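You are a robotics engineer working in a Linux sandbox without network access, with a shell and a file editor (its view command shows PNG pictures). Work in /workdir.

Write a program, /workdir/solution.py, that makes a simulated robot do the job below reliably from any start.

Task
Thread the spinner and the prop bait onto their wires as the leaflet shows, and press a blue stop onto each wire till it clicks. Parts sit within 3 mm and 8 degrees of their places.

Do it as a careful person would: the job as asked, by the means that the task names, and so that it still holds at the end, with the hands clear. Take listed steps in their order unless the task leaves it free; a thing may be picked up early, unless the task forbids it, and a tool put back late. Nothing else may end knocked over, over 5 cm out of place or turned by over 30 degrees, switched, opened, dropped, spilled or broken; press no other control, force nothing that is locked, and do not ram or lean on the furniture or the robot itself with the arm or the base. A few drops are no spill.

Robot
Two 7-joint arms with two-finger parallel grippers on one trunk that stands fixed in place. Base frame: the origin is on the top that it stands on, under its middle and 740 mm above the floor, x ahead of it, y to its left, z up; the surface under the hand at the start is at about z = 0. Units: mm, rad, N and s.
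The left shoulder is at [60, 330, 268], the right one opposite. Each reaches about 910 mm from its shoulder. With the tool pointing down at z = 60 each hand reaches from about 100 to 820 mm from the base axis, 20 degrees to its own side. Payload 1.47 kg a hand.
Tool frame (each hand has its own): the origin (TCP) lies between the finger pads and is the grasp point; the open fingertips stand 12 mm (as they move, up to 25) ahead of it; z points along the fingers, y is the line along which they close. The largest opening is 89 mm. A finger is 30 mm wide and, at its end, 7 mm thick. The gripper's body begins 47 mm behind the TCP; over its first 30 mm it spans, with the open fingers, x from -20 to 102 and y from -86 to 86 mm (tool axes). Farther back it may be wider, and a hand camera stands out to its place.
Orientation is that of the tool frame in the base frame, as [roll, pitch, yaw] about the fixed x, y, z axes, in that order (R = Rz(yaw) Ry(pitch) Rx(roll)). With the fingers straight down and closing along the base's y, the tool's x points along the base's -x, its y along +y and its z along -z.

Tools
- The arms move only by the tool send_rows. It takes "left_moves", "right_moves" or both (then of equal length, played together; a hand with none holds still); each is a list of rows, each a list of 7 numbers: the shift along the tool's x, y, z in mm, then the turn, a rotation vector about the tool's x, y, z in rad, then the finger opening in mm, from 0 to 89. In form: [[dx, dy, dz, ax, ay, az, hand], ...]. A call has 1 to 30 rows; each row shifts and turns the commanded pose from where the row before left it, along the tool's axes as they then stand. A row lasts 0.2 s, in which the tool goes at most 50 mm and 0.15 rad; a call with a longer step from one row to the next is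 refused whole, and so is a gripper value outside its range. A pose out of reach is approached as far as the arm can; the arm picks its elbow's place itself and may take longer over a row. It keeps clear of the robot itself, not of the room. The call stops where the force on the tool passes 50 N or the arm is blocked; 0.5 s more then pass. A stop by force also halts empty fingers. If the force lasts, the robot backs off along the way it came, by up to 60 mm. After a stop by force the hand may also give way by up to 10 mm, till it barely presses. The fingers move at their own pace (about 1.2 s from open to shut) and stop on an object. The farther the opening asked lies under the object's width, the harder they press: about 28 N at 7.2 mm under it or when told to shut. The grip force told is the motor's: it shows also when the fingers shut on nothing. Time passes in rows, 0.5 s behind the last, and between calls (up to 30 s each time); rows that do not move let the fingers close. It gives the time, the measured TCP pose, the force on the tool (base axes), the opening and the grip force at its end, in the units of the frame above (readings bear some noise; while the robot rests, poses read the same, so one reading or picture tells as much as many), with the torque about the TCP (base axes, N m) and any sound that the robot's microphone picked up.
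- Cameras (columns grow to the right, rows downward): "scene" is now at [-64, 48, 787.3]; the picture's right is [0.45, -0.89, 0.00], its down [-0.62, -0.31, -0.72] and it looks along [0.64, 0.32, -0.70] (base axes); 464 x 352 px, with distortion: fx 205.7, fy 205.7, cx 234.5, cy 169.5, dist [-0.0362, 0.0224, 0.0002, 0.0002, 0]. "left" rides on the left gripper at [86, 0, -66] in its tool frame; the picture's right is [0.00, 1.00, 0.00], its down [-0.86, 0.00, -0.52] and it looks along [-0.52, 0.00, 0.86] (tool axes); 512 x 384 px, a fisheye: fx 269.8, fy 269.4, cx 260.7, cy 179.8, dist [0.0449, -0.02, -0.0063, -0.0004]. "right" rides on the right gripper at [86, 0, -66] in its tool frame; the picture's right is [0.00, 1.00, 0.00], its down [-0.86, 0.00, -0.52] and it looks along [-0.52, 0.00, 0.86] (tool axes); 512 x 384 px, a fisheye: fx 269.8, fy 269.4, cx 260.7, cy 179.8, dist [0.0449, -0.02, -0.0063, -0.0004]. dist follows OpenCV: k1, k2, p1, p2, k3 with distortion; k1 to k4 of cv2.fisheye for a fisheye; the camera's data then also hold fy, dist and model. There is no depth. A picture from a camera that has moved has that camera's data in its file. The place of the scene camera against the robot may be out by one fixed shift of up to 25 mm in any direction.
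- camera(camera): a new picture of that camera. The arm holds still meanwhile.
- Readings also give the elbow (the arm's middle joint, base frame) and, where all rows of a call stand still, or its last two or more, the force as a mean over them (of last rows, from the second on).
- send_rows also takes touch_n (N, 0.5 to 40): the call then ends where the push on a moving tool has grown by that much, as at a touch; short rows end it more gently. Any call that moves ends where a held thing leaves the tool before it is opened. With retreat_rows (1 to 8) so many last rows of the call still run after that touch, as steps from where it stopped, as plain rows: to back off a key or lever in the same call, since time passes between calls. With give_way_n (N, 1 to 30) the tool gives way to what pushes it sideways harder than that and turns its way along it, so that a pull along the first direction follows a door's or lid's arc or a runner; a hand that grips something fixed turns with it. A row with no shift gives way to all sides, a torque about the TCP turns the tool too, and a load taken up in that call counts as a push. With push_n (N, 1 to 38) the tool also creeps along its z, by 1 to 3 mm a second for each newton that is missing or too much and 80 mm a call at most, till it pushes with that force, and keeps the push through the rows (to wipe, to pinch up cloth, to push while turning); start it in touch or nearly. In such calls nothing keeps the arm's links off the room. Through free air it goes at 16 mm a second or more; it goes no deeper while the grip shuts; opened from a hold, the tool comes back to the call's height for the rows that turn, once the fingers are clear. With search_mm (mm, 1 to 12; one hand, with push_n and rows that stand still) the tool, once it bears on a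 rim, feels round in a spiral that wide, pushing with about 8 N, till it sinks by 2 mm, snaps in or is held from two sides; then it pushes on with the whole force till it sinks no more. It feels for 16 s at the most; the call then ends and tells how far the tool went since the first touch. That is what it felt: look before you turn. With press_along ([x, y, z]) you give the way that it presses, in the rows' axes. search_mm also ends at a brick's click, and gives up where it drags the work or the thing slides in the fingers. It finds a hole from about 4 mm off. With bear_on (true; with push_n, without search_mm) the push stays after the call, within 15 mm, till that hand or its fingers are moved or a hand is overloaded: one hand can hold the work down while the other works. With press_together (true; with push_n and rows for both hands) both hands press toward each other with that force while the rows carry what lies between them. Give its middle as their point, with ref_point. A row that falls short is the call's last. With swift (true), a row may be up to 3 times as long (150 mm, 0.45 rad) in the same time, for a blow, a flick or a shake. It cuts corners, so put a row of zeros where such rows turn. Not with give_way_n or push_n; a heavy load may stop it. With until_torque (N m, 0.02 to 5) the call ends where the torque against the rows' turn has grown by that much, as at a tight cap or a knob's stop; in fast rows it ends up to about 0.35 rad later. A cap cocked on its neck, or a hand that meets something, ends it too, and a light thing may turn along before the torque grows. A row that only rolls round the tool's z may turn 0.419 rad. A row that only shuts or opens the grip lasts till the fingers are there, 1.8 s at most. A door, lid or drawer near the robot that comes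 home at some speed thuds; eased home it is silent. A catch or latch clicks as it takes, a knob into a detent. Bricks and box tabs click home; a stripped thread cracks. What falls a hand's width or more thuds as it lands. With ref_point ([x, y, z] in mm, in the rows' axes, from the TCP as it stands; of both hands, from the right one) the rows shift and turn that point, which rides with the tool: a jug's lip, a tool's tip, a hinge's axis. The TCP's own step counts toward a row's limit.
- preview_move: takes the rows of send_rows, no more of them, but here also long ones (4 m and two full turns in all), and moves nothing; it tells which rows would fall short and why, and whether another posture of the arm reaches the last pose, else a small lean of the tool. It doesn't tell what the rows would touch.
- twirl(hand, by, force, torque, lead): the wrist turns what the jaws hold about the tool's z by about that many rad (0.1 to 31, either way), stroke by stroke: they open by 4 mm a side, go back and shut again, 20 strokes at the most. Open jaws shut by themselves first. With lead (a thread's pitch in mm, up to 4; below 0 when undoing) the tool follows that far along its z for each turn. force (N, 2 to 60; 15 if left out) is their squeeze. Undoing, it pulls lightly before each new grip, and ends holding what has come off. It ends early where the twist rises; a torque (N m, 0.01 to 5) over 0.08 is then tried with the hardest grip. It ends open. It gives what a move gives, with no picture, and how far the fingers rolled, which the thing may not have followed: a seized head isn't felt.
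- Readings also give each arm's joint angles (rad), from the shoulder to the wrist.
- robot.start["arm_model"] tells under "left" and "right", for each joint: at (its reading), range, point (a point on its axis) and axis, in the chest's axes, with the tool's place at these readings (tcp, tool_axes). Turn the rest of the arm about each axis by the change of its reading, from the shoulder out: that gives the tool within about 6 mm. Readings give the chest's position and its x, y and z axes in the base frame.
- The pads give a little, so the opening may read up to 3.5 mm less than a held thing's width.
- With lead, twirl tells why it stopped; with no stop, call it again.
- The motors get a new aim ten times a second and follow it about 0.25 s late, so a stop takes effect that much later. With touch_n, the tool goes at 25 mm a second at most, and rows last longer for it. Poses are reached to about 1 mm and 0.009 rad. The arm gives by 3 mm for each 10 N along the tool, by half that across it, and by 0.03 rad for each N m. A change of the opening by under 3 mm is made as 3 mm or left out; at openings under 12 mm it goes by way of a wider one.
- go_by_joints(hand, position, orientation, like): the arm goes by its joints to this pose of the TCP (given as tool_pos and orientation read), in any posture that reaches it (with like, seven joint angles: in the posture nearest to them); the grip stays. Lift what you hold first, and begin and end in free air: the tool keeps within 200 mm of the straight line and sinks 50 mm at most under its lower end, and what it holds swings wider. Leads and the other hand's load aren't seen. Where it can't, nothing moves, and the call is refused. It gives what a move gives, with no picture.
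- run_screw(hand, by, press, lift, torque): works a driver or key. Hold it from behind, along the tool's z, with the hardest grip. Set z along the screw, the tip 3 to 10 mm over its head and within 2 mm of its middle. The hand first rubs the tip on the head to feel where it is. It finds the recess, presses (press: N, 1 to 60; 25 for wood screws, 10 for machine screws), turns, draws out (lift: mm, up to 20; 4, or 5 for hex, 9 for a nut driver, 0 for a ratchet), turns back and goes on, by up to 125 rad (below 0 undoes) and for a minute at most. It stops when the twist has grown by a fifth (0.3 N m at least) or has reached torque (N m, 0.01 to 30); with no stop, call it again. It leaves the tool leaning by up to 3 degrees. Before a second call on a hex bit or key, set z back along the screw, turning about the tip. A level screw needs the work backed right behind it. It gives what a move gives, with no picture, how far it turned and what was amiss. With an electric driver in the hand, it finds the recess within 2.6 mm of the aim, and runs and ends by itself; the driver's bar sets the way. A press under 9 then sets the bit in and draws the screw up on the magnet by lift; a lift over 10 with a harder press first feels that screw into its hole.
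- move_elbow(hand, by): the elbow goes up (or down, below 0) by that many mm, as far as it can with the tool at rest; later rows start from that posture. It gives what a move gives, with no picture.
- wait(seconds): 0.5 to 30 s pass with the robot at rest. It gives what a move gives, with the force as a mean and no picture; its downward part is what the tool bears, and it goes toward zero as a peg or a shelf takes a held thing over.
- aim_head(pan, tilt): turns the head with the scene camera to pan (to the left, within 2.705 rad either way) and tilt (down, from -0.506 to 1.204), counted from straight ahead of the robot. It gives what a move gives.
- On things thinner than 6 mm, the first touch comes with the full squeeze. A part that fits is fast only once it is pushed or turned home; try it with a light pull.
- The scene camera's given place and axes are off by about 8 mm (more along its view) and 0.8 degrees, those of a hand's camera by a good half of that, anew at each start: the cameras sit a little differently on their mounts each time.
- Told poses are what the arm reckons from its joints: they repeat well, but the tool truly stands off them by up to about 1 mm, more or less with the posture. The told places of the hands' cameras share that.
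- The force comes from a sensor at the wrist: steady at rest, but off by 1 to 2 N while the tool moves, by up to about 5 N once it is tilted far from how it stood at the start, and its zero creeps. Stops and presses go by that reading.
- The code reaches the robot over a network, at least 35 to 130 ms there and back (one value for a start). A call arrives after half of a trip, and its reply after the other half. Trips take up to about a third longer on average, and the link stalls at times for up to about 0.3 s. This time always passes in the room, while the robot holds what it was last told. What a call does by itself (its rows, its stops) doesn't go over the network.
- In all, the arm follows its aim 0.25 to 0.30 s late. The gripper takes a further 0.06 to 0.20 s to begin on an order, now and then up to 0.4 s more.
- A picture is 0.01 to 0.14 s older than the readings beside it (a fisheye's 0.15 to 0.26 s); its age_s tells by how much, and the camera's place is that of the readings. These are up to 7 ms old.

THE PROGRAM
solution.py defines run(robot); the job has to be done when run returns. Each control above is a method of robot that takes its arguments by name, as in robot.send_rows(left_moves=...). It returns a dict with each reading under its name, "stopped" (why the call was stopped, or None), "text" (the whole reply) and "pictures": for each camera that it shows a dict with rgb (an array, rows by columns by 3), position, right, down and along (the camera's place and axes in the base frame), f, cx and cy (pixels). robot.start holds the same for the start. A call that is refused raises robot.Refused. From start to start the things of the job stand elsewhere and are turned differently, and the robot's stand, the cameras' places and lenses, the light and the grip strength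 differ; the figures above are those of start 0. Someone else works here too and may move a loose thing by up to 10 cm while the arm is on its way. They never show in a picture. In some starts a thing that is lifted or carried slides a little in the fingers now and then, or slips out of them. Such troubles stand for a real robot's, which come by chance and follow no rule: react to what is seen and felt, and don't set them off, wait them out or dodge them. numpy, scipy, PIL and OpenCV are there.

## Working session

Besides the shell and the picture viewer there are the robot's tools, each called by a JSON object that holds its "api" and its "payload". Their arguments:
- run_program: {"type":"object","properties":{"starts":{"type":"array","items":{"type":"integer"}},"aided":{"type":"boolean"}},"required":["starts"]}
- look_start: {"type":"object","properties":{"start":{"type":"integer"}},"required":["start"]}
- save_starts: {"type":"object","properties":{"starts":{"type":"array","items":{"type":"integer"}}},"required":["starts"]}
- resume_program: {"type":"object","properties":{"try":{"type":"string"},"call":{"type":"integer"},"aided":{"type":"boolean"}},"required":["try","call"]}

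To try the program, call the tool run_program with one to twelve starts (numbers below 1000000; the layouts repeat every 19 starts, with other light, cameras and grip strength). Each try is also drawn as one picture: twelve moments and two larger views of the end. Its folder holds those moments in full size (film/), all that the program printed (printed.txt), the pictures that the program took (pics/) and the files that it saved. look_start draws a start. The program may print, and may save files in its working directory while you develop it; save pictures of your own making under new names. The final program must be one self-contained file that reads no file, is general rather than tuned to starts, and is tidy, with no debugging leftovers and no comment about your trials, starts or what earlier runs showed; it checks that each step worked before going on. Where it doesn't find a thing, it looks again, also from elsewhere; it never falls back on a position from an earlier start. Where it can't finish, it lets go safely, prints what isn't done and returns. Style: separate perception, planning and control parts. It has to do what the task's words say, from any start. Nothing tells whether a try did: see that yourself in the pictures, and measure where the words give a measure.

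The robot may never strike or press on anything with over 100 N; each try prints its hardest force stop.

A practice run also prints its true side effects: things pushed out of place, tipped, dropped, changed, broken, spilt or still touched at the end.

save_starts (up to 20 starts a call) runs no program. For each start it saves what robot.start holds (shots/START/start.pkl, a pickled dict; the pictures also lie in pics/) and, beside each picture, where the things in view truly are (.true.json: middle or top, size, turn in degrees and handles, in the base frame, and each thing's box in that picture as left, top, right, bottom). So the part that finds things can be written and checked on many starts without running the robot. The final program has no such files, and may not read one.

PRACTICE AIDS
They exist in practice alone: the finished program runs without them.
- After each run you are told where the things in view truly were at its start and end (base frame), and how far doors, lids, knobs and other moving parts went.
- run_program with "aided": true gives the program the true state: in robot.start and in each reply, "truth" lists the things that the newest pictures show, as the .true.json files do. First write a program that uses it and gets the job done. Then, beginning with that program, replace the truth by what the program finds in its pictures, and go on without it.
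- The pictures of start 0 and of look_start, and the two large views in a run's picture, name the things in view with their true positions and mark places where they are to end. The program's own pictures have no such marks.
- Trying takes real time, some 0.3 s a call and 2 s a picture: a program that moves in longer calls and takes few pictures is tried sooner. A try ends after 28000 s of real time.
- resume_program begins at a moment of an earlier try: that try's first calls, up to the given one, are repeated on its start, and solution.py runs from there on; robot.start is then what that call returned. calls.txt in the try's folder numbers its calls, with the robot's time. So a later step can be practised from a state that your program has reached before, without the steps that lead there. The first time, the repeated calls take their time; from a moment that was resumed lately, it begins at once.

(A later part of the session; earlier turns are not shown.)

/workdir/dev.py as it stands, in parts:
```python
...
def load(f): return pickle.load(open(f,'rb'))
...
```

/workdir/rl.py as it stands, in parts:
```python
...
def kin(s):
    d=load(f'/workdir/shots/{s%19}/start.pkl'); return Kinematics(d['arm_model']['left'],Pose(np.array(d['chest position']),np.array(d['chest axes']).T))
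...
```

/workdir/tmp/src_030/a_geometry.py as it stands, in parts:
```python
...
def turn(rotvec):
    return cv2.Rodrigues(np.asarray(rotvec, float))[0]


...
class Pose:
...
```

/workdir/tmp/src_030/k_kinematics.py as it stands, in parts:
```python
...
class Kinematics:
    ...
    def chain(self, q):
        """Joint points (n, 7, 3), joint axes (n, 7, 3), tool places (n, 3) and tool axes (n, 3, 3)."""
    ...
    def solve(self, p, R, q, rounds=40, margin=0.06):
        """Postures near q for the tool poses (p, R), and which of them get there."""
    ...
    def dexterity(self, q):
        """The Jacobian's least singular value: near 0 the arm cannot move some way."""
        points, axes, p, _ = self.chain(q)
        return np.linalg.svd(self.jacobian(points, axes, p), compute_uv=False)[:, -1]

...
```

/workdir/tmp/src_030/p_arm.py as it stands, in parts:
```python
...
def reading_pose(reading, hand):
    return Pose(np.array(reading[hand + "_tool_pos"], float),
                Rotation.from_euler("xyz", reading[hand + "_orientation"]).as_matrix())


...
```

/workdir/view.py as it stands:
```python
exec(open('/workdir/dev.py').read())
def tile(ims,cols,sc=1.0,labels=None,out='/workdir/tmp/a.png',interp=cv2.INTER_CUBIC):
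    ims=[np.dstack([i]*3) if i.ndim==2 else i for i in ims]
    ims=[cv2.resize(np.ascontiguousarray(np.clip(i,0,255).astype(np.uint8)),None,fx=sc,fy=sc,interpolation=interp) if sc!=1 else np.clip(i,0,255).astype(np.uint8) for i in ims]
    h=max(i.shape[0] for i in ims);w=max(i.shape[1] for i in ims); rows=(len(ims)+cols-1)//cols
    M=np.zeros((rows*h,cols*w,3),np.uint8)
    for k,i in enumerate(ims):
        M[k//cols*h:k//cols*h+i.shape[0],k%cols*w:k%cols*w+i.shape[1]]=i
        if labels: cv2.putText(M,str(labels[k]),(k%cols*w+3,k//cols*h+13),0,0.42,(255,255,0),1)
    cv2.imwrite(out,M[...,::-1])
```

```bash
cd /workdir && sed -n 300,570p src/q_job.py; sed -n 284,292p src/m_planner.py
```

```text
    def check_grip(self, views):
        """Brings the carried part's place in the fingers up to date, and sees that a stop is the right way round."""
        grasp = self.carried
        self.carried = grasp = grasp.slid(find_slide(grasp.kind, grasp.held, grasp.pad, views))
        if grasp.kind is STOP and grasp.threads:
            evidence = np.mean([bore_evidence(Part(STOP, view.tool @ grasp.held), [view]) for view in views])
            DBG('bore in hand', round(evidence, 2))
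            if evidence < -0.1:
                self.carried = replace(grasp, held=Part(STOP, grasp.held).flipped, threads=False)

    def let_go(self):
        self.arm.grip(self.carried.opening)
        self.carried = None

    def set_down(self):
        """Sets the carried part down in the open and adds it to the scene. False if the arm finds no way to."""
        arm, grasp = self.arm, self.carried
        planner = self.planner()
        stroke = planner.setting_down(grasp)
        low = stroke and planner.low_way(grasp, stroke.poses[:1], stroke.poses[1:])
        DBG('low way down', low and [pose.p for pose in low])
        if not (low and arm.move(*low[:2], step=30) or stroke and self.travel(stroke.poses[0], stroke.posture)):
            return False
        arm.move(stroke.poses[0], step=25)
        arm.move(stroke.poses[1].shifted(-2 * UP), step=2.0, touch_n=3)
        part = Part(grasp.kind, arm.pose @ grasp.held)
        DBG('set down', part.middle, part.axis)
        self.let_go()
        arm.move(stroke.poses[0].shifted(20 * UP), step=10)
        self.scene.loose.append(part)
        return True

    # ---- threading ----

    def line_up(self, wire):
        """Brings the carried part near its wire, and sees just where both are. Gives the plan, or None."""
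        for _ in range(4):
            plan = self.carried.threads and self.planner().threading(self.carried, wire)[0]
            if not plan:
                break
            DBG('thread plan', round(math.degrees(azimuth_of(facing(plan.stroke.lookouts[0])))), round(math.degrees(wrap(plan.yaw - self.scene.holder.yaw))), plan.lowest, plan.stroke.posture.round(1))
            shift = self.approach_holder(plan.stroke)
            if shift and self.carried.threads:
                return replace(plan, yaw=plan.yaw + azimuth_of(shift.R[:, 0]))
        return None

    @property
    def foot_height(self):
        return (self.arm.pose @ self.carried.held).p[2]

    def lower(self, to, step):
        """Lets the part's foot down to a height, giving way sideways. True if it got there."""
        for _ in range(4):
            before = self.foot_height
            if self.arm.shift((to - before) * UP, step=step, touch_n=6, give_way_n=1) or self.foot_height < to + 2.5:
                return True
            DBG('  stopped at', round(self.foot_height, 1), self.arm.force)
            if before - self.foot_height < 0.8:
                break
            step = 1.0
        return False

    def wriggle(self):
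        """Small circles while bearing down lightly, to get past the step at the bottom of the bore's mouth."""
        start = self.arm.aim
        circles = [start.shifted(1.5 * heading(i * math.pi / 3) - 0.2 * i * UP) for i in range(13)]
        self.arm.move(*circles, start.shifted(-2.6 * UP), touch_n=7)
        DBG('  wriggled to', round(self.foot_height, 1), self.arm.force)

    def feels_wire(self):
        """Whether a small step along the jaws' line meets the wire, as it does only within the bore."""
        arm = self.arm
        arm.move(rest=2)
        start, along = arm.aim, arm.aim.R[:, 1]
        for side in (1, -1):
            before = arm.force
            arm.move(start.shifted(2.4 * side * along), step=1.2, rest=2)
            push = (before - arm.force) @ along * side
            arm.move(start, rest=2)
            DBG('  feel', round(push, 1))
            if push > 1.3:
                return True
        return False

    def enter(self, plan, wire, offset):
        """One try at getting the wire into the bore. Leaves the part on the wire (True) or over it."""
        arm, grasp, holder = self.arm, self.carried, self.scene.holder
        over = self.planner().over_wires(grasp, wire, plan.yaw).shifted(offset)
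        arm.move(over, step=20)
        if arm.place(holding(grasp.held, holder.on_wire(wire, wire.tip + 9), plan.yaw).shifted(offset)):
            depth = wire.tip - STOP_DEPTH - 1 if grasp.kind is STOP else max(plan.lowest + 1, wire.tip - 14)
            passed = self.lower(depth, 1.0)
            if not passed and self.foot_height < wire.tip - 1.2:
                self.wriggle()
                passed = self.lower(depth, 1.0)
            DBG('enter', passed, ((arm.pose @ grasp.held).p - holder.on_wire(wire, wire.tip)).round(1), arm.force)
            inside = passed or self.foot_height < wire.tip - 4.5
            if inside and (grasp.kind is STOP or not passed):
                arm.shift(1.5 * UP)
            if inside and self.feels_wire():
                return True
        arm.shift((over.p[2] - arm.aim.p[2]) * UP, step=8)
        return False

    def thread(self, wire):
        """Threads the carried part and lets go of it. Gives the plan that it went by, or None if it still holds it."""
        arm, kind = self.arm, self.carried.kind
        arm.clicked = False
        for offsets in THREADING_OFFSETS:
            plan = self.line_up(wire)
            if plan is None:
                return None
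            ahead = facing(arm.aim)
            if any(self.enter(plan, wire, x * ahead + y * np.cross(UP, ahead)) for x, y in offsets):
                break
        else:
            return None
        seat = self.scene.seat(kind, wire)
        if kind is not STOP and self.lower(plan.lowest + 3, 4.0) and plan.lowest < seat + 1:
            arm.shift((seat - 3 - self.foot_height) * UP, step=1.0, touch_n=3, give_way_n=1)
        DBG('seated', round(self.foot_height - seat, 1), arm.force)
        clear = plan.stroke.poses[0].p[2] - arm.aim.p[2]
        self.let_go()
        arm.shift(clear * UP, step=15)
        return plan

    # ---- on the wire ----

    def views_of_stack(self, wire, height):
        return self.views_of(self.scene.holder.on_wire(wire, height), [(1.0, 0.55), (-1.0, 0.55)], 200.0)

    def sits(self, kind, wire, lookouts):
        """Whether the part is seen on its seat, from these poses or from elsewhere. If so, it joins the stack."""
        views = [self.view_from(pose) for pose in lookouts]
        for _ in range(2):
            views = views or self.views_of_stack(wire, self.scene.seat(kind, wire))
            self.follow_holder(views)
            part = find_on_wire(kind, wire, self.scene, views)
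            if part:
                self.scene.stack(wire, part)
                return True
            views = []
        return False

    def twist(self, kind, over, *arc):
        """Comes down on a threaded part, takes it along the arc as far as it follows freely, and goes back."""
        arm, above = self.arm, arc[0].shifted(min(16.0, over.p[2] - arc[0].p[2]) * UP)
        DBG('turning', round(math.degrees(azimuth_of(facing(over)))), round(math.degrees(azimuth_of(facing(arc[-1])))), round(math.degrees(lean_of(over))))
        if (arm.place(over, step=20) and arm.shift(above.p - over.p, step=5.0, touch_n=4)
                and arm.place(above) and arm.shift(arc[0].p - above.p, step=3.0, touch_n=3)):
            arm.grip(0)
            DBG('  holds', arm.opening, arm.force)
            bias = arm.aim.p - arc[0].p
            arm.move(*[pose.shifted(bias + 0.8 * UP) for pose in arc], step=2.0, touch_n=4)
            DBG('  turned', arm.pose.gap(arc[-1]), arm.force)
            arm.grip(kind.grip_width + TURNING_SLACK)
        arm.move(raised(arm.aim, over.p[2]), step=12)
        reached = min(range(len(arc)), key=lambda i: arm.aim.gap(arc[i])[1])
        arm.move(*[raised(pose, over.p[2]) for pose in arc[reached::-1]])

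    def straighten(self, wire):
        """Turns the top part about its wire until it points as the leaflet shows."""
        arm, stack = self.arm, self.scene.stacks[wire]
        for tolerance in YAW_TOLERANCES:
            top = stack[-1]
            askew = wrap(top.yaw, top.kind.yaw_period)
            DBG('askew', round(math.degrees(askew), 1))
            stroke = abs(askew) > tolerance and self.planner(top).turning(self.scene.threaded([wire])[-1], -askew)
            if not stroke:
                return
            shift = self.approach_holder(stroke, top.kind.grip_width + TURNING_SLACK)
            if shift:
                self.twist(top.kind, *[shift @ pose for pose in stroke.poses])
                stack.pop()
                if not self.sits(top.kind, wire, stroke.lookouts):
                    stack.append(top)

    def press_stop(self, wire):
        """Presses the stop with the shut fingertips, harder step by step. True if it clicks."""
        arm, stroke = self.arm, self.planner().pressing(wire)
        shift = stroke and self.approach_holder(stroke, 0)
        if not shift:
            return False
        over = shift @ stroke.poses[0]
        top = self.scene.holder.on_wire(wire, wire.tip - STOP_DEPTH + STOP.height + tip_reach(0))
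        arm.move(over, step=20)
        arm.place(Pose(top + 9 * UP, over.R))
        arm.clicked, free = False, arm.force[2]
        arm.shift(-14 * UP, step=1.0, touch_n=5)
        DBG('press touch', arm.pose.p - top, arm.force)
        for _ in range(12):
            if arm.clicked or arm.force[2] - free > 33 or arm.pose.p[2] < top[2] - 4:
                break
            arm.shift(-1.5 * UP, rest=2)
            DBG('press', arm.pose.p - top, arm.force)
        arm.move(over, step=6)
        return arm.clicked

    # ---- the steps ----

    def bring(self, kind, wire):
        """One try at getting a part of this kind onto the wire. True if it sits there."""
        part = self.choose(kind)
        if part is None:
            if not self.search(kind):
                raise Unfinished("the part was not found")
            return False
        reached = self.reach_for(part, wire)
        if not reached or not self.take(*reached):
            return False
        try:
            plan = self.thread(wire)
            if not plan:
                self.setbacks.grasps.append(self.carried.tool)
                if not self.set_down():
                    raise Unfinished("the part could neither be threaded nor set down")
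                return False
        except Slipped:
            place = self.arm.pose.p
            self.let_go()
            self.rise()
            if norm((place - self.scene.holder.on_wire(wire, 0))[:2]) < 35 and self.sits(kind, wire, ()):
                return True
            self.search(kind, place)
            return False
        if not self.sits(kind, wire, plan.stroke.lookouts):
            if self.search(kind, self.scene.holder.on_wire(wire, 0)):
                return False
            # The wire was felt in its bore, and it lies nowhere else.
            self.scene.stack(wire, self.scene.seated(kind, wire, plan.yaw))
        return True

    def do_step(self, kind, wire):
        self.setbacks.postures.clear()
        if not any(self.bring(kind, wire) for _ in range(12)):
            raise Unfinished("the part could not be brought onto its wire")
        if kind.yaw_period:
            self.straighten(wire)
        if kind is STOP and not (self.arm.clicked or any(self.press_stop(wire) for _ in range(4))):
            raise Unfinished("the stop did not click")

    def wind_up(self):
        """Leaves the hand empty and clear of everything."""
        try:
            if self.carried and not self.set_down():
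                self.let_go()
        except Slipped:
            self.let_go()
        self.rise()

    def run(self):
        try:
            self.park_other_arm()
            self.first_survey()
            while self.steps_left:
                DBG('=====', self.steps_left[0][0].name, self.steps_left[0][1].name, self.arm.reading["time"])
                self.do_step(*self.steps_left[0])
                self.steps_left.pop(0)
            print("Both lures are threaded, and both stops clicked.")
        except (Unfinished, Slipped, self.robot.Refused) as reason:
            left = ", ".join(f"{kind.name} on the {wire.name}" for kind, wire in self.steps_left)
            print(f"Not done: {left}. Stopped because {reason}.")
        self.wind_up()


def run(robot):
    Job(robot).run()
            hover = tool.shifted(rise * way)
            passing = min(box_distance(tool.toward(hover, share).local(part.skin), finger_boxes(opening)).min()
                          for share in (0.15, 0.35, 0.6))
            yield min(self.way_room(tool.shifted(4 * way), hover, opening), passing + 2,
                      self.way_room(hover, raised(hover), opening) - 2), hover

    def _approach(self, grasp, out_of_reach):
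        """(cost, the grasp with its way in or None), or nothing where the hand has no room."""
        tool, opening, key = grasp.tool, grasp.opening, np.round(grasp.tool.R, 2).tobytes()
```

```bash
cd /workdir && cat hooks.py; cat tmp/calls.py; cat tmp/t57.py; cat tmp/ev.sh; cat tmp/blk.sh; cat rl.py
```

```text
"""development hooks: DBG lines in the sources are stripped from the final file"""
np.set_printoptions(precision=1,suppress=True,linewidth=220)
CALLS=[]; LOG=[]; VIEWS=[]; STATE={}
def DBG(*a):
    LOG.append(' '.join(str(x) for x in a))
    if STATE.get('file'): STATE['file'].write(f"[{STATE.get('calls',0)}] "+LOG[-1]+'\n'); STATE['file'].flush()
    elif STATE.get('echo'): print(LOG[-1])
def DBG_VIEW(v):
    VIEWS.append(dict(pic=v.picture,tool=(v.tool.p,v.tool.R),opening=v.opening,mount=(v.eye.mount.p,v.eye.mount.R),gains=v.eye.gains,truth=STATE.get('truth'),call=STATE.get('calls')))
    DBG('view',len(VIEWS)-1)
def DBG_SCENE(job):
    s=job.scene; m=CAMERA_MOUNT.inverse()@job.arm.eye.mount
    DBG('mount',m.p,rotvec_of(m.R)*1000,'holder',s.holder.pose.p,round(math.degrees(s.holder.yaw),1),'boards',len(s.boards),s.other_board is not None,s.leaflet is not None)
    DBG([(p.kind.name,p.middle.round().tolist(),round(p.axis[2].item(),1)) for p in s.loose])
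def DBG_GRASP(job,part,g):
    if g is None: DBG('no grasp',part.middle,part.axis); return
    DBG('grasp',part.middle,'az',round(math.degrees(azimuth_of(facing(g.tool)))),'lean',round(math.degrees(math.asin(g.tool.R[2,0]))),'Lt',round(math.degrees(angle_between(g.held.R[:,2],-UP))),'pad',g.pad,'z',round(g.held.local(g.pad)[2]),'' if g.threads else 'SHIFT','op',g.opening,g.posture)
def DBG_TRUTH(job,kind,held,wire): pass
class Spy:
    def __init__(s,r): s._r=r; s.start=r.start; s.Refused=r.Refused
    def __getattr__(s,n):
        f=getattr(s._r,n)
        def g(**k):
            try: r=f(**k)
            except s.Refused as e: DBG('REFUSED',n,e); raise
            STATE['calls']=STATE.get('calls',0)+1
            CALLS.append((n,k,{a:b for a,b in r.items() if a not in('pictures','truth','arm_model')}))
            if n=='camera': STATE['truth']=r.get('truth')
            return r
        return g
def dev_run(robot,main):
    STATE['file']=open('dbg.txt','w'); t=time.time(); DBG(os.getcwd())
    if os.path.exists('/workdir/tmp/INJECT'): with_drops(float(open('/workdir/tmp/INJECT').read()))
    try: main(Spy(robot))
    finally:
        DBG('real time',round(time.time()-t)); pickle.dump(VIEWS,open('views.pkl','wb')); pickle.dump(CALLS,open('calls.pkl','wb'))
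def DBG_SLIDE(kind,slides,score):
    i=score.argmax(); far=np.abs(slides-slides[i])>1.6; STATE['slide']=(slides,score)
    DBG('in hand',round(slides[i],1),'score',round(score[i]),'next',round(score[far].max()))
def with_drops(chance):
    """practice: lets parts fall on purpose, and goes on after a step that fails"""
    import traceback,random
    take,do_step=Job.take,Job.do_step; rng=random.Random(); plan={}
    def take2(self,part,grasp):
        ok=take(self,part,grasp)
        if ok and plan.pop('due',False): plan['in']=rng.choice([0,1,1,1,2,2,2,3,3,4,5,6,7,8])
        return ok
    def wrapped(f):
        def g(self,*a,**k):
            if self.held_width and 'in' in plan:
                plan['in']-=1
                if plan['in']<0:
                    del plan['in']; DBG('INJECT',self.pose.p); w=self.held_width
                    self._note(self.robot.send_rows(left_moves=[[0.]*6+[w+10.]])); self._note(self.robot.send_rows(left_moves=[[0.]*7]))
            return f(self,*a,**k)
        return g
    def do2(self,kind,wire):
        plan.clear(); plan['due']=rng.random()<(0.9 if kind.winged else chance)
        try: do_step(self,kind,wire)
        except Exception as e:
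            DBG('FAILED STEP',kind.name,repr(e) if isinstance(e,Unfinished) else traceback.format_exc()); plan.clear(); self.wind_up()
    Job.take,Job.do_step,Arm.move,Arm.swing=take2,do2,wrapped(Arm.move),wrapped(Arm.swing)
import pickle,sys,numpy as np
np.set_printoptions(precision=1,suppress=True,linewidth=200)
C=pickle.load(open(f'/workdir/runs/{sys.argv[1]}/calls.pkl','rb'))
for i in range(int(sys.argv[2])-1,int(sys.argv[3])):
    n,k,r=C[i]
    a={x:y for x,y in k.items() if x not in('left_moves','hand','camera','orientation')}
    if 'like' in a: a={x:np.array(y) for x,y in a.items()}
    m=k.get('left_moves')
    print(i+1,n,(len(m),np.array(m)[:,:3].sum(0),round(m[-1][6],1)) if m else '',a or '','t',r.get('time'),np.array(r.get('left_tool_pos',0)),np.array(r.get('left_joint angles',0)),'op',r.get('left_opening'),r.get('left_grip_force'),(r.get('stopped') or '')[:60], r.get('heard') or '')
    if len(sys.argv)>4: print('   ',r['text'][:int(sys.argv[4])].replace('\n',' | '))
exec(open('/workdir/rl.py').read()); np.set_printoptions(precision=2)
for run,call,kind,n,xy in (('030_start5',698,WHITE_BEAD,9,(458,334)),('030_start36',186,BODY,4,(377,386))):
    s=int(run.split('start')[1]); V=rviews(run); sc=find_scene(V[:9],[]); sc.loose=find_parts([k for k,w in STEPS],V[:9],sc); sc.mark_out(); K=kin(s)
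    C=load(f'runs/{run}/calls.pkl'); q=np.array(C[call-2][2]['left_joint angles'])
    for k,w in STEPS[:n]: sc.stack(w,sc.seated(k,w,sc.holder.yaw))
    p=min(sc.loose,key=lambda p:norm(p.middle[:2]-xy)); sc.loose=[x for x in sc.loose if x is p or x.kind in [k for k,w in STEPS[n+1:]]]
    P=Planner(K,sc,q,Setbacks(),p); g=P.grasp(p,STEPS[n][1]); print(run,q,g.posture,P.tool.gap(g.hover),P.way_room(P.tool,g.hover,g.opening))
    for pose in (g.hover,g.tool):
        q,good=K.solve(pose.p,pose.R,q,25,0.1); print(q,good,P.space.arm_room(q),K.dexterity(q))
    q=g.posture; print('planned')
    for pose in (raised(g.hover),raised(g.hover).toward(g.hover,.6),g.hover,g.aside,g.tool):
        q,good=K.solve(pose.p,pose.R,q,25,0.1); print(q,good,P.space.arm_room(q),K.dexterity(q))
#!/bin/bash
# notable events of runs
for r in "$@"; do echo "### $r"; grep -E "=====|SLIP|MISSED|touched|no route|no grasp|refused|REFUSED|swing off|STOPPED|short|wriggled|look for|set down|SHIFT|enter False|real time|turning|turned" runs/$r/dbg.txt | awk '{ if ($2=="=====") {h=$0; next} if (h!="") {print h; h=""} print }' | cut -c1-170; done
#!/bin/bash
# blk.sh RUN stepnumber(1..) [maxlines]
awk -v n=$2 '/=====/{k++} k==n' runs/$1/dbg.txt | grep -vE "^\[[0-9]+\] (view|support|posture drift|settled|  feel|holder \[ ?-?0\.)" | cut -c1-${4:-190} | head -${3:-60}
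"""replays: views of a run"""
exec(open('/workdir/view.py').read())
np.set_printoptions(precision=2,suppress=True,linewidth=200)
def rviews(run):
    L=load(f'/workdir/runs/{run}/views.pkl'); e=L[-1]; eye=Eye(Pose(*e['mount']),e['gains']); V=[]
    for e in L:
        v=View(e['pic'],Pose(*e['tool']),e['opening'],eye); v.truth=e['truth']; v.call=e['call']; V.append(v)
    return V
def kin(s):
    d=load(f'/workdir/shots/{s%19}/start.pkl'); return Kinematics(d['arm_model']['left'],Pose(np.array(d['chest position']),np.array(d['chest axes']).T))
def crop(im,c,r):
    return cv2.getRectSubPix(im.astype(np.float32),(2*r,2*r),(float(c[0]),float(c[1])))
def rscene(run,V=None):
    V=V or rviews(run); f=f'/workdir/runs/{run}/scene.pkl'
    sc=find_scene(V[:8],[]); sc.loose=find_parts([k for k,w in STEPS],V[:8],sc); sc.mark_out(); return sc
```

```bash
cd /workdir && cat > tmp/t60.py <<'EOF'
exec(open('/workdir/rl.py').read()); np.set_printoptions(precision=2)
D=[]
for run in sorted(glob.glob('runs/030_*')):
    s=int(run.split('start')[1]); C=load(run+'/calls.pkl')
    prev=None
    for i,(n,k,r) in enumerate(C):
        if 'left_joint angles' not in r: continue
        if prev is not None and n=='send_rows' and 'left_moves' in k and not r.get('stopped') and 'give_way_n' not in k:
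            a=reading_pose(prev,'left'); b=reading_pose(r,'left')
            if a.gap(b)[0]>40 or a.gap(b)[1]>0.2:
                D.append((run,i+1,s,np.array(prev['left_joint angles']),np.array(r['left_joint angles']),np.array(k['left_moves']),a,b,'out of reach' in r['text']))
        prev=r
print(len(D))
pickle.dump([(d[:6]+((d[6].p,d[6].R),(d[7].p,d[7].R),d[8])) for d in D],open('tmp/D60.pkl','wb'))
K={s:kin(s) for s in set(d[2] for d in D)}
err=[]
for run,i,s,q0,q1,rows,a,b,oor in D:
    k=K[s]; q=q0[None]; pose=k.pose(q0)
    for row in rows:
        pose=pose@Pose(row[:3],turn(row[3:6]))
        q,good=k.solve(pose.p,pose.R,q,25,0.0)
    err.append(q[0]-q1)
err=np.array(err); m=np.abs(err).max(1)
print(np.percentile(m,[50,75,90,95,99,100]))
for j in np.argsort(-m)[:25]:
    d=D[j]; print(d[0],d[1],d[8],len(d[5]),'q0',d[3],'q1',d[4],'err',err[j])
EOF
python3 tmp/t60.py
```

```text
2324
[0.01 0.02 0.05 0.21 0.52 2.72]
runs/030_start26 476 False 9 q0 [-0.83 -0.94  0.72  2.88  0.74  0.34 -0.14] q1 [-0.11 -0.07 -0.04  2.72 -2.25  0.4   2.61] err [-1.84 -0.33  2.18  0.22  2.72 -1.02 -2.17]
runs/030_start29 324 False 9 q0 [-0.78 -1.01  0.73  2.9   0.78  0.39 -0.16] q1 [ 0.09 -0.1  -0.19  2.75 -2.23  0.42  2.58] err [-1.94 -0.31  2.3   0.22  2.72 -1.04 -2.13]
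runs/030_start27 115 False 9 q0 [ 1.34 -0.34 -1.15  2.38 -1.15  0.19  0.89] q1 [ 1.92 -0.69 -1.82  2.5  -2.45  0.49  1.87] err [-2.07  0.88  2.2  -0.12 -0.58 -0.27  1.09]
runs/030_start30 109 False 9 q0 [ 1.42 -0.38 -1.15  2.39 -1.21  0.23  0.93] q1 [ 2.01 -0.64 -1.83  2.51 -2.48  0.46  1.94] err [-2.01  0.81  2.14 -0.1  -0.57 -0.23  1.06]
runs/030_start29 241 False 8 q0 [-0.92 -0.27  1.25  2.34  1.06  0.16 -0.83] q1 [-0.79  0.69  1.3   2.6   0.79 -0.83 -1.02] err [ 1.7  -0.5  -1.9  -0.28  2.11  0.96 -1.77]
runs/030_start35 49 False 12 q0 [ 0.3  -0.05  0.14  2.64 -1.18  0.55  2.1 ] q1 [-2.39 -0.83  1.87  2.45 -1.33 -1.17  0.87] err [ 1.18  1.31 -0.85 -0.2  -1.73  0.97  1.36]
runs/030_start29 335 False 9 q0 [-1.41 -0.89  0.7   2.56 -2.05 -0.71  2.34] q1 [-0.55 -0.1   0.46  2.74 -2.26  0.37  2.66] err [-1.07 -0.86  1.13  0.21  1.64 -1.04 -1.13]
runs/030_start23 573 False 9 q0 [-0.69 -0.67  0.75  2.33 -2.69 -1.35 -0.41] q1 [-0.28 -0.04  0.81  2.62 -3.08 -0.56  0.23] err [-0.72 -0.28  0.52  0.04  0.5  -0.08 -0.62]
runs/030_start36 320 False 8 q0 [ 0.5  -0.81 -0.2   2.7   2.29 -0.66 -2.12] q1 [-0.63 -0.6   1.04  2.92  2.82  0.14 -2.13] err [-0.07 -0.2   0.3   0.07 -0.33  0.11  0.63]
runs/030_start36 248 False 8 q0 [ 0.49 -0.81 -0.19  2.7   2.29 -0.66 -2.13] q1 [-0.63 -0.6   1.04  2.92  2.82  0.14 -2.13] err [-0.06 -0.2   0.29  0.07 -0.33  0.11  0.62]
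runs/030_start36 385 False 8 q0 [ 0.49 -0.81 -0.19  2.7   2.29 -0.65 -2.13] q1 [-0.63 -0.6   1.04  2.92  2.83  0.13 -2.13] err [-0.07 -0.19  0.3   0.07 -0.33  0.11  0.62]
runs/030_start36 212 False 8 q0 [ 0.49 -0.81 -0.19  2.7   2.29 -0.66 -2.13] q1 [-0.63 -0.6   1.04  2.92  2.83  0.13 -2.13] err [-0.07 -0.19  0.29  0.07 -0.34  0.11  0.62]
runs/030_start36 356 False 8 q0 [ 0.48 -0.81 -0.19  2.7   2.3  -0.65 -2.14] q1 [-0.63 -0.6   1.03  2.92  2.83  0.13 -2.15] err [-0.07 -0.19  0.29  0.07 -0.33  0.1   0.61]
runs/030_start36 284 False 8 q0 [ 0.48 -0.81 -0.19  2.7   2.3  -0.65 -2.14] q1 [-0.63 -0.6   1.03  2.92  2.83  0.14 -2.15] err [-0.07 -0.18  0.29  0.07 -0.32  0.1   0.6 ]
runs/030_start36 176 False 8 q0 [ 0.46 -0.81 -0.18  2.7   2.31 -0.65 -2.15] q1 [-0.63 -0.6   1.03  2.92  2.83  0.13 -2.14] err [-0.07 -0.17  0.28  0.06 -0.31  0.09  0.58]
runs/030_start5 891 False 9 q0 [-0.93 -1.02  0.72  2.78  1.42  0.94 -1.31] q1 [-0.7  -0.37  0.68  2.96  2.29  0.52 -2.41] err [-0.41 -0.33  0.53  0.06 -0.04  0.3   0.33]
runs/030_start5 1059 False 9 q0 [-0.94 -1.02  0.72  2.78  1.42  0.94 -1.31] q1 [-0.7  -0.37  0.68  2.96  2.3   0.52 -2.41] err [-0.41 -0.33  0.53  0.06 -0.04  0.3   0.33]
runs/030_start5 1031 False 9 q0 [-0.94 -1.02  0.72  2.77  1.42  0.94 -1.31] q1 [-0.7  -0.37  0.68  2.96  2.3   0.52 -2.41] err [-0.41 -0.33  0.52  0.06 -0.04  0.3   0.33]
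runs/030_start5 695 False 9 q0 [-0.93 -1.02  0.71  2.78  1.43  0.94 -1.31] q1 [-0.71 -0.37  0.69  2.96  2.29  0.52 -2.41] err [-0.4  -0.33  0.52  0.06 -0.03  0.29  0.32]
runs/030_start5 709 False 9 q0 [-0.94 -1.02  0.71  2.78  1.42  0.94 -1.31] q1 [-0.7  -0.37  0.68  2.96  2.3   0.52 -2.41] err [-0.41 -0.33  0.52  0.06 -0.04  0.3   0.33]
runs/030_start5 1017 False 9 q0 [-0.94 -1.02  0.72  2.78  1.42  0.94 -1.31] q1 [-0.7  -0.37  0.68  2.96  2.3   0.52 -2.41] err [-0.41 -0.33  0.52  0.06 -0.04  0.3   0.33]
runs/030_start5 1038 False 9 q0 [-0.94 -1.02  0.72  2.78  1.42  0.94 -1.31] q1 [-0.7  -0.37  0.68  2.96  2.3   0.52 -2.41] err [-0.41 -0.33  0.52  0.06 -0.04  0.3   0.33]
runs/030_start5 996 False 9 q0 [-0.94 -1.02  0.72  2.78  1.42  0.94 -1.31] q1 [-0.7  -0.37  0.68  2.96  2.3   0.52 -2.41] err [-0.41 -0.33  0.52  0.06 -0.04  0.3   0.33]
runs/030_start5 1150 False 9 q0 [-0.94 -1.02  0.72  2.78  1.42  0.94 -1.31] q1 [-0.71 -0.37  0.68  2.96  2.29  0.52 -2.41] err [-0.4  -0.33  0.52  0.06 -0.04  0.3   0.33]
runs/030_start5 765 False 9 q0 [-0.94 -1.02  0.71  2.78  1.42  0.94 -1.31] q1 [-0.7  -0.37  0.68  2.96  2.3   0.52 -2.41] err [-0.41 -0.33  0.52  0.06 -0.04  0.3   0.33]
```

```bash
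cd /workdir && cat > tmp/t61.py <<'EOF'
exec(open('/workdir/rl.py').read()); np.set_printoptions(precision=2)
D=load('tmp/D60.pkl'); K={s:kin(s) for s in set(d[2] for d in D)}
R=[];seen=set()
for run,i,s,q0,q1,rows,a,b,oor in D:
    key=(run,tuple(np.round(q0*5)),tuple(np.round(q1*5)))
    if key in seen: continue
    seen.add(key)
    k=K[s]; q=q0[None]; pose=k.pose(q0); Q=[q0]; ok=True; rate=0
    for row in rows:
        nxt=pose@Pose(row[:3],turn(row[3:6]))
        q,good=k.solve(nxt.p,nxt.R,q,25,0.0); ok&=good[0]; 
        d,an=pose.gap(nxt)
        if d/300+an>0.02: rate=max(rate,np.abs(q[0]-Q[-1]).max()/math.hypot(d/300,an))
        Q.append(q[0]); pose=nxt
    Q=np.array(Q); P=k.chain(Q)[0]
    R.append((np.abs(Q[-1]-q1).max(),run,i,k.dexterity(Q).min(),rate,Q[:,1].min(),Q[:,3].max(),ok,oor,P[:,3,0].min(),P[P[:,3,0].argmin(),3],Q[-1]))
R.sort(key=lambda r:-r[0])
for r in R[:45]: print('%.2f'%r[0],r[1][5:],r[2],'dex %.3f rate %.1f q2 %.2f q4 %.2f'%r[3:7],r[7],r[8],r[10].round(),r[11])
A=np.array([(r[0],r[3],r[4],r[5],r[6]) for r in R]); print(len(A))
for lo,hi in ((0,.03),(.03,.05),(.05,.08),(.08,.12),(.12,.2),(.2,1)):
    m=(A[:,1]>=lo)&(A[:,1]<hi); print('dex',lo,hi,m.sum(),(A[m,0]>0.15).sum())
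for lo,hi in ((0,2),(2,3),(3,4),(4,6),(6,10),(10,100)):
    m=(A[:,2]>=lo)&(A[:,2]<hi); print('rate',lo,hi,m.sum(),(A[m,0]>0.15).sum())
for lo,hi in ((0,2.5),(2.5,2.7),(2.7,2.8),(2.8,2.9),(2.9,3.0),(3,4)):
    m=(A[:,4]>=lo)&(A[:,4]<hi); print('q4',lo,hi,m.sum(),(A[m,0]>0.15).sum())
EOF
python3 tmp/t61.py; grep -l "would meet" -r runs/030_*/calls.txt | head -0; python3 - <<'EOF'
import pickle,glob,numpy as np
np.set_printoptions(precision=2,suppress=True,linewidth=200)
for run in sorted(glob.glob('/workdir/runs/030_*')):
    C=pickle.load(open(run+'/calls.pkl','rb'))
    for i,(n,k,r) in enumerate(C):
        if 'out of reach' in r.get('text',''):
            key=[x for x in r if 'out of reach' in x]
            print(run[-11:],i+1,n,np.array(r['left_joint angles']),np.array(r['left_tool_pos']),np.array(r['left_elbow']),[str(r[x])[:110] for x in key])
EOF
```

```text
2.72 030_start26 476 dex 0.096 rate 5.9 q2 -0.94 q4 2.96 True False [-58. 150. 473.] [-1.95 -0.4   2.14  2.94  0.47 -0.61  0.44]
2.72 030_start29 324 dex 0.092 rate 5.7 q2 -1.01 q4 2.98 True False [-76. 145. 457.] [-1.84 -0.4   2.1   2.97  0.48 -0.62  0.45]
2.20 030_start27 115 dex 0.028 rate 15.8 q2 -0.34 q4 2.42 True False [ 89. 416. 552.] [-0.15  0.18  0.38  2.38 -3.03  0.22  2.96]
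2.14 030_start30 109 dex 0.024 rate 17.5 q2 -0.38 q4 2.42 False False [ 95. 424. 548.] [ 0.01  0.17  0.31  2.4  -3.05  0.23  3.01]
2.11 030_start29 241 dex 0.031 rate 15.9 q2 -0.27 q4 2.39 True False [ 61. 250. 555.] [ 0.91  0.18 -0.6   2.32  2.89  0.14 -2.79]
1.73 030_start35 49 dex 0.067 rate 4.5 q2 -0.06 q4 2.68 False False [ 92. 317. 564.] [-1.21  0.48  1.02  2.25 -3.05 -0.2   2.23]
1.64 030_start29 335 dex 0.088 rate 5.3 q2 -0.96 q4 2.96 True False [ 35. 161. 511.] [-1.62 -0.96  1.59  2.95 -0.63 -0.66  1.53]
0.72 030_start23 573 dex 0.146 rate 1.9 q2 -0.67 q4 2.66 True False [-34. 207. 522.] [-1.   -0.33  1.34  2.66 -2.58 -0.63 -0.39]
0.62 030_start36 212 dex 0.099 rate 4.6 q2 -0.81 q4 3.01 True False [-91. 422. 508.] [-0.7  -0.8   1.33  2.99  2.49  0.24 -1.52]
0.60 030_start36 284 dex 0.104 rate 4.4 q2 -0.81 q4 3.00 True False [-92. 420. 508.] [-0.7  -0.78  1.32  2.99  2.51  0.23 -1.55]
0.58 030_start36 176 dex 0.107 rate 4.3 q2 -0.81 q4 3.00 True False [-93. 417. 508.] [-0.7  -0.78  1.32  2.98  2.52  0.22 -1.56]
0.52 030_start5 688 dex 0.221 rate 1.7 q2 -1.02 q4 3.02 True False [-51. 130. 459.] [-1.11 -0.7   1.2   3.02  2.25  0.81 -2.08]
0.52 030_start5 947 dex 0.221 rate 1.7 q2 -1.02 q4 3.02 True False [-51. 128. 456.] [-1.11 -0.7   1.21  3.02  2.26  0.81 -2.08]
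0.46 030_start29 279 dex 0.223 rate 1.7 q2 -0.97 q4 2.98 True False [-12. 120. 466.] [-1.29 -0.65  1.23  2.98  2.25  0.79 -2.11]
0.39 030_start26 435 dex 0.021 rate 9.1 q2 -0.34 q4 2.57 True False [ 32. 268. 558.] [-1.98 -0.18  1.99  2.52  2.9   0.27 -2.74]
0.33 030_start30 50 dex 0.062 rate 5.3 q2 -0.01 q4 2.61 False False [111. 329. 561.] [-1.11  0.7   0.92  2.04 -3.05 -0.51  1.7 ]
0.26 030_start35 54 dex 0.192 rate 1.4 q2 -1.06 q4 1.72 False True [253. 295. 492.] [-3.05 -1.06  1.97  1.12 -1.67 -1.66  1.13]
0.26 030_start19 238 dex 0.025 rate 11.7 q2 -0.06 q4 2.41 True False [ 95. 311. 563.] [-0.31 -0.06  0.57  2.41  0.92 -0.05 -0.85]
0.19 030_start23 579 dex 0.205 rate 1.5 q2 -0.78 q4 2.85 True False [-37. 183. 508.] [-0.93 -0.42  0.92  2.85 -2.56 -0.64 -1.79]
0.19 030_start36 178 dex 0.178 rate 1.0 q2 -0.60 q4 3.00 True False [-29. 209. 525.] [-0.76 -0.57  0.94  3.    2.7   0.29 -2.21]
0.17 030_start26 107 dex 0.057 rate 5.9 q2 0.20 q4 2.63 True False [ 17. 304. 561.] [ 2.71  0.35 -3.03  2.57 -0.48  0.22  0.63]
0.17 030_start36 185 dex 0.178 rate 0.9 q2 -0.59 q4 2.99 True False [-27. 213. 528.] [-0.74 -0.55  0.9   2.99  2.71  0.29 -2.26]
0.16 030_start36 190 dex 0.150 rate 3.0 q2 -0.78 q4 2.94 True False [-99. 391. 513.] [-0.66 -0.64  1.13  2.94  2.75  0.16 -1.98]
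0.16 030_start35 454 dex 0.212 rate 1.6 q2 -1.01 q4 3.05 True True [-25. 541. 460.] [ 1.09 -0.75 -0.94  3.05  2.64 -0.    2.78]
0.15 030_start35 115 dex 0.041 rate 1.3 q2 -0.44 q4 2.77 True False [-16. 316. 555.] [-0.1  -0.44  0.12  2.61  0.1   0.34 -0.07]
0.15 030_start26 161 dex 0.192 rate 3.1 q2 0.22 q4 2.42 True False [172. 328. 544.] [ 0.77  0.38 -0.8   2.42 -1.73  0.64  2.71]
0.14 030_start30 400 dex 0.076 rate 4.5 q2 -0.92 q4 3.06 True False [-142.  336.  487.] [-0.14 -0.4  -0.14  3.02 -2.33  0.39  2.57]
0.13 030_start30 407 dex 0.093 rate 4.7 q2 -0.91 q4 2.96 True False [-140.  326.  488.] [-0.35 -0.13  0.2   2.78 -2.23  0.39  2.62]
0.13 030_start35 53 dex 0.318 rate 0.7 q2 -1.02 q4 1.99 True False [268. 278. 474.] [-2.65 -0.76  1.71  1.74 -1.85 -1.64  1.04]
0.12 030_start35 335 dex 0.044 rate 4.9 q2 -0.72 q4 2.78 True False [ 24. 292. 561.] [-0.39 -0.13  0.11  2.78 -2.43  0.36  2.72]
0.11 030_start5 153 dex 0.094 rate 3.2 q2 -0.39 q4 2.50 True False [  8. 292. 559.] [-0.52 -0.39  0.13  2.5  -2.25 -0.38  2.07]
0.11 030_start23 740 dex 0.084 rate 4.5 q2 -0.72 q4 2.92 True False [-95. 344. 522.] [ 0.28 -0.3   0.04  2.9   2.34  0.33 -2.58]
0.10 030_start26 469 dex 0.072 rate 5.4 q2 -0.16 q4 2.26 True False [ 93. 386. 559.] [-1.94  0.19  1.84  2.26  0.72  0.27 -1.15]
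0.10 030_start5 333 dex 0.180 rate 0.8 q2 0.09 q4 2.17 True False [138. 344. 555.] [-0.2   0.38  0.04  2.17 -0.1   0.05  0.08]
0.10 030_start29 627 dex 0.114 rate 2.4 q2 -0.95 q4 3.09 True False [-116.  459.  471.] [ 0.08  0.19 -0.15  3.07 -0.32 -0.92 -0.02]
0.10 030_start30 354 dex 0.092 rate 3.8 q2 -0.57 q4 2.80 True False [-56. 330. 542.] [-0.19 -0.15 -0.01  2.79 -2.41  0.36  2.67]
0.09 030_start20 353 dex 0.196 rate 1.3 q2 0.07 q4 2.12 True False [121. 353. 559.] [ 0.15  0.46 -0.79  2.11  1.32  0.59 -1.63]
0.09 030_start26 237 dex 0.119 rate 0.9 q2 0.11 q4 2.02 True False [142. 347. 554.] [-0.32  0.3  -0.09  1.79 -2.15 -0.66  1.7 ]
0.09 030_start36 639 dex 0.341 rate 1.4 q2 -0.03 q4 2.47 True False [ 87. 293. 562.] [ 0.67  0.4   0.46  2.47  1.94 -1.06 -0.29]
0.09 030_start5 152 dex 0.040 rate 4.0 q2 -0.26 q4 2.39 True False [ 73. 276. 560.] [-1.03 -0.26  0.83  2.27 -2.29 -0.35  2.32]
0.09 030_start36 471 dex 0.101 rate 4.5 q2 -0.91 q4 2.96 True False [-133.  378.  489.] [-0.04 -0.12  0.15  2.78 -2.24  0.4   2.62]
0.09 030_start29 256 dex 0.111 rate 4.0 q2 0.30 q4 2.64 True False [ 55. 385. 561.] [-2.26  0.3   2.52  2.58  0.73  0.03 -1.  ]
0.09 030_start27 128 dex 0.307 rate 1.0 q2 -0.78 q4 2.46 True False [131. 542. 465.] [ 1.67 -0.78 -1.91  2.46 -2.77  0.12  1.71]
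0.09 030_start26 452 dex 0.055 rate 5.7 q2 -0.45 q4 2.54 True False [ 67. 387. 560.] [-2.17  0.27  2.32  2.54  0.97 -0.   -1.24]
0.09 030_start19 431 dex 0.065 rate 3.5 q2 0.52 q4 2.42 True False [190. 522. 455.] [-1.2   0.86  1.48  2.42  1.03 -0.87 -1.41]
2003
dex 0 0.03 5 4
dex 0.03 0.05 8 1
dex 0.05 0.08 26 3
dex 0.08 0.12 106 6
dex 0.12 0.2 379 5
dex 0.2 1 1479 5
rate 0 2 1788 9
rate 2 3 134 1
rate 3 4 44 0
rate 4 6 29 9
rate 6 10 3 1
rate 10 100 5 4
q4 0 2.5 1374 5
q4 2.5 2.7 343 5
q4 2.7 2.8 92 0
q4 2.8 2.9 89 1
q4 2.9 3.0 70 7
q4 3 4 35 6
030_start32 192 send_rows [ 0.67  0.14  0.15  3.05  1.32 -0.83  0.06] [363.2 333.6  88.4] [127.1 266.9 550.9] ["row 2 (row 2: the arm would meet the robot's body; short by 4.0 mm and 0.0 rad)"]
030_start35 54 send_rows [-3.06 -0.89  1.98  1.38 -1.8  -1.66  1.09] [560.2 460.9 240.5] [304.  358.  435.9] ['row 4 (row 4: joint 1, 6 at its end (1 is at the shoulder); short by 26.0 mm and 0.0 rad)']
030_start35 454 send_rows [ 1.04 -0.86 -0.88  3.    2.71 -0.16  2.72] [273.2 186.  109.6] [ -6.1 523.1 485.2] ["row 7 (row 7: the arm would meet the robot's body; short by 28.0 mm and 0.0 rad)"]
```

```bash
cd /workdir && cat tmp/pl1.py; cat tmp/mc.py; cat src/h_find.py | sed -n '/^def settled/,/^def /p'
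```

```text
exec(open('/workdir/rl.py').read()); np.set_printoptions(precision=1)
deg=lambda a:round(math.degrees(a))
for run in sys.argv[1:]:
    s=int(run.split('start')[1]); sc=rscene(run); K=kin(s); q=np.array(load(f'shots/{s%19}/start.pkl')['left_joint angles'])
    q=K.solve(raised(K.pose(q)).p,K.pose(q).R,q)[0][0]; SB=Setbacks()
    print('start',s,deg(sc.holder.yaw))
    for kind,wire in STEPS:
        p=[p for p in sc.loose if p.kind is kind][0]; t0=time.time(); P=Planner(K,sc,q,SB,p); g=P.grasp(p,wire); print('%14s'%kind.name,end=' '); sc.loose.remove(p); yaw=0
        if g:
            r=P.route(g.posture,math.inf); t1=time.time(); q=K.solve(g.hover.p,g.hover.R,g.posture)[0][0]; P=Planner(K,sc,q,SB); th,c=P.threading(g,wire); t2=time.time(); low=P.low_approach(g,th.stroke); t3=time.time(); yaw=th.yaw-sc.holder.yaw
            print('az',deg(azimuth_of(facing(g.tool))),'->',deg(azimuth_of(facing(th.stroke.lookouts[0]))),'yaw',deg(wrap(yaw)),'c',round(c,1),'t',round(t1-t0,1),round(t2-t1,1),round(t3-t2,1),'hops',r is not None and len(r),'low',low and (round(low[0].p[2]),round(low[2].p[2]),round(low[0].gap(low[2])[0]),round(P.follow(q[None],tuple(in_steps((P.tool,*low,*th.stroke.poses),60,0.3)))[0],1))); q=th.stroke.posture
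        else: print('no grasp')
        sc.stacks[wire].append(Part(kind,Pose(np.array([wire.offset,0,sc.seat(kind,wire)]),turn(UP*yaw))))
exec(open('/workdir/rl.py').read()); np.set_printoptions(precision=1)
deg=lambda a:round(math.degrees(a))
def rscene9(run):
    V=rviews(run); sc=find_scene(V[:9],[]); sc.loose=find_parts([k for k,w in STEPS],V[:9],sc); sc.mark_out(); return sc
def scene_at(base,k):
    sc=replace(base,loose=list(base.loose),stacks={w:[] for w in WIRES})
    for kind,wire in STEPS[:k]:
        c=[p for p in sc.loose if p.kind is kind]
        if c: sc.loose.remove(c[0])
        sc.stack(wire,sc.seated(kind,wire,sc.holder.yaw))
    c=[p for p in sc.loose if p.kind is STEPS[k][0]]
    if c: sc.loose.remove(c[0])
    return sc
def rest(kind,way,yaw,xy,sc):
    R=turn(UP*yaw)@resting_axes(kind)[way][0]; p=Part(kind,Pose(np.array([*xy,0.0])-R@kind.middle*[1,1,0],R))
    return Part(kind,p.pose.shifted((sc.ground(p.middle)-p.skin[:,2].min())*UP))
def solve_part(K,sc,q,part,wire,depth=0):
    """chain of grasps; returns text, ok"""
    SB=Setbacks(); out=[]
    for i in range(3):
        sc2=replace(sc,loose=sc.loose+[part]); P=Planner(K,sc2,q,SB,part); g=P.grasp(part,wire)
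        if g:
            r=P.route(g.posture,math.inf); P=Planner(K,sc,g.posture,SB); th,c=P.threading(g,wire); r2=P.route(th.stroke.posture,70)
            out.append(f'grasp lean {deg(lean_of(g.tool))} Lt {deg(angle_between(g.held.R[:,2],-UP))}'+(' NOROUTE1' if r is None else '')+(' NOROUTE2' if r2 is None else '')); return ' | '.join(out),r is not None and r2 is not None
        g=P.shifting(part)
        if not g: return ' | '.join(out+['NO SHIFT']),False
        r=P.route(g.posture,math.inf); P=Planner(K,sc,g.posture,SB); st=P.setting_down(g)
        if not st: return ' | '.join(out+['NO SETDOWN']),False
        r2=P.route(st.posture,70); q=st.posture
        out.append(f'shift lean {deg(lean_of(g.tool))}'+(' NOROUTE1' if r is None else '')+(' NOROUTE2' if r2 is None else ''))
        part=Part(part.kind,st.poses[1]@g.held)
        if abs(part.axis[2])<0.75 and not part.kind.winged:
            a=unit(part.axis*[1,1,0]); R=turn_onto(part.axis,a)@part.pose.R; p=Part(part.kind,Pose(part.middle-R@part.kind.middle,R)); part=Part(p.kind,p.pose.shifted((sc.ground(p.middle)-p.skin[:,2].min())*UP))
    return ' | '.join(out+['LOOP']),False
if __name__=='__main__':
    seed=int(sys.argv[1]); rng=np.random.default_rng(seed); T=time.time(); S={}
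    for run in sys.argv[3:]:
        s=int(run.split('start')[1]); K=kin(s); q=np.array(load(f'shots/{s%19}/start.pkl')['left_joint angles']); q=K.solve(raised(K.pose(q)).p,K.pose(q).R,q)[0][0]; S[run]=(rscene9(run),K,q)
    while time.time()-T<float(sys.argv[2]):
        run=rng.choice(list(S)); base,K,q=S[run]; k=rng.integers(13); kind,wire=STEPS[k]; sc=scene_at(base,k)
        ways=list(resting_axes(kind)); way=rng.choice(ways,p=None) if kind.winged else rng.choice(ways,p=[.15,.85] if len(ways)==2 else [.1,.8,.1])
        if kind.winged and way=='lying' and kind is PROPELLER and rng.random()<.5: way='standing'
        c=[p for p in base.loose if p.kind is kind]; o=c[0].middle[:2] if c and rng.random()<.35 else sc.holder.pose.p[:2]
        xy=o+rng.normal(0,55,2); yaw=rng.uniform(0,6.28); part=rest(kind,way,yaw,xy,sc)
        if cKDTree(sc.obstacles()).query(part.skin+[0,0,1.5])[0].min()<1.2: continue
        g=sc.ground(part.skin)
        if (g!=g[0]).mean()>0.2: continue
        t0=time.time(); txt,ok=solve_part(K,sc,q,part,wire); ob=sc.obstacles(); ob=ob[ob[:,2]>part.skin[:,2].min()+2]
        print('ok  ' if ok else 'FAIL',run,k,kind.name,way,np.round(xy,1).tolist(),round(yaw,2),'r',round(norm((part.middle-K.shoulder)[:2])),'H',sc.holder.pose.local(part.middle)[:2].round(),'L',sc.leaflet and sc.leaflet.pose.local(part.middle)[:2].round(),'near',round(cKDTree(ob).query(part.skin)[0].min(),1),'g',g[0],txt,round(time.time()-t0),flush=True)
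def settled(part, scene):
    """A part that stands nearly straight is set straight, and one that is nearly on a top is set on it."""
    R, sign = part.pose.R, np.sign(part.axis[2])
    if not any(part.kind.rest_tilts) and angle_between(part.axis, sign * UP) < (0.14 if part.kind.winged else 0.09):
        R = turn_onto(part.axis, sign * UP) @ R
    part = replace(part, pose=Pose(part.middle - R @ part.kind.middle, R))
    above = part.skin[:, 2].min() - scene.ground(part.middle)
    seats = [boss for board in scene.boards for boss in board.bosses_under(part.middle)]
    if not seats or part.kind is not PROPELLER:
        seats.append(0.0)
    above -= min(seats, key=lambda seat: abs(above - seat))
    DBG('settled', part.kind.name, 'above', round(float(above), 1))
    return replace(part, pose=part.pose.shifted(-above * UP)) if -7 < above < (6.5 if part.kind is SKIRT else 4.5) else part


def bears_out(patch, part):
```

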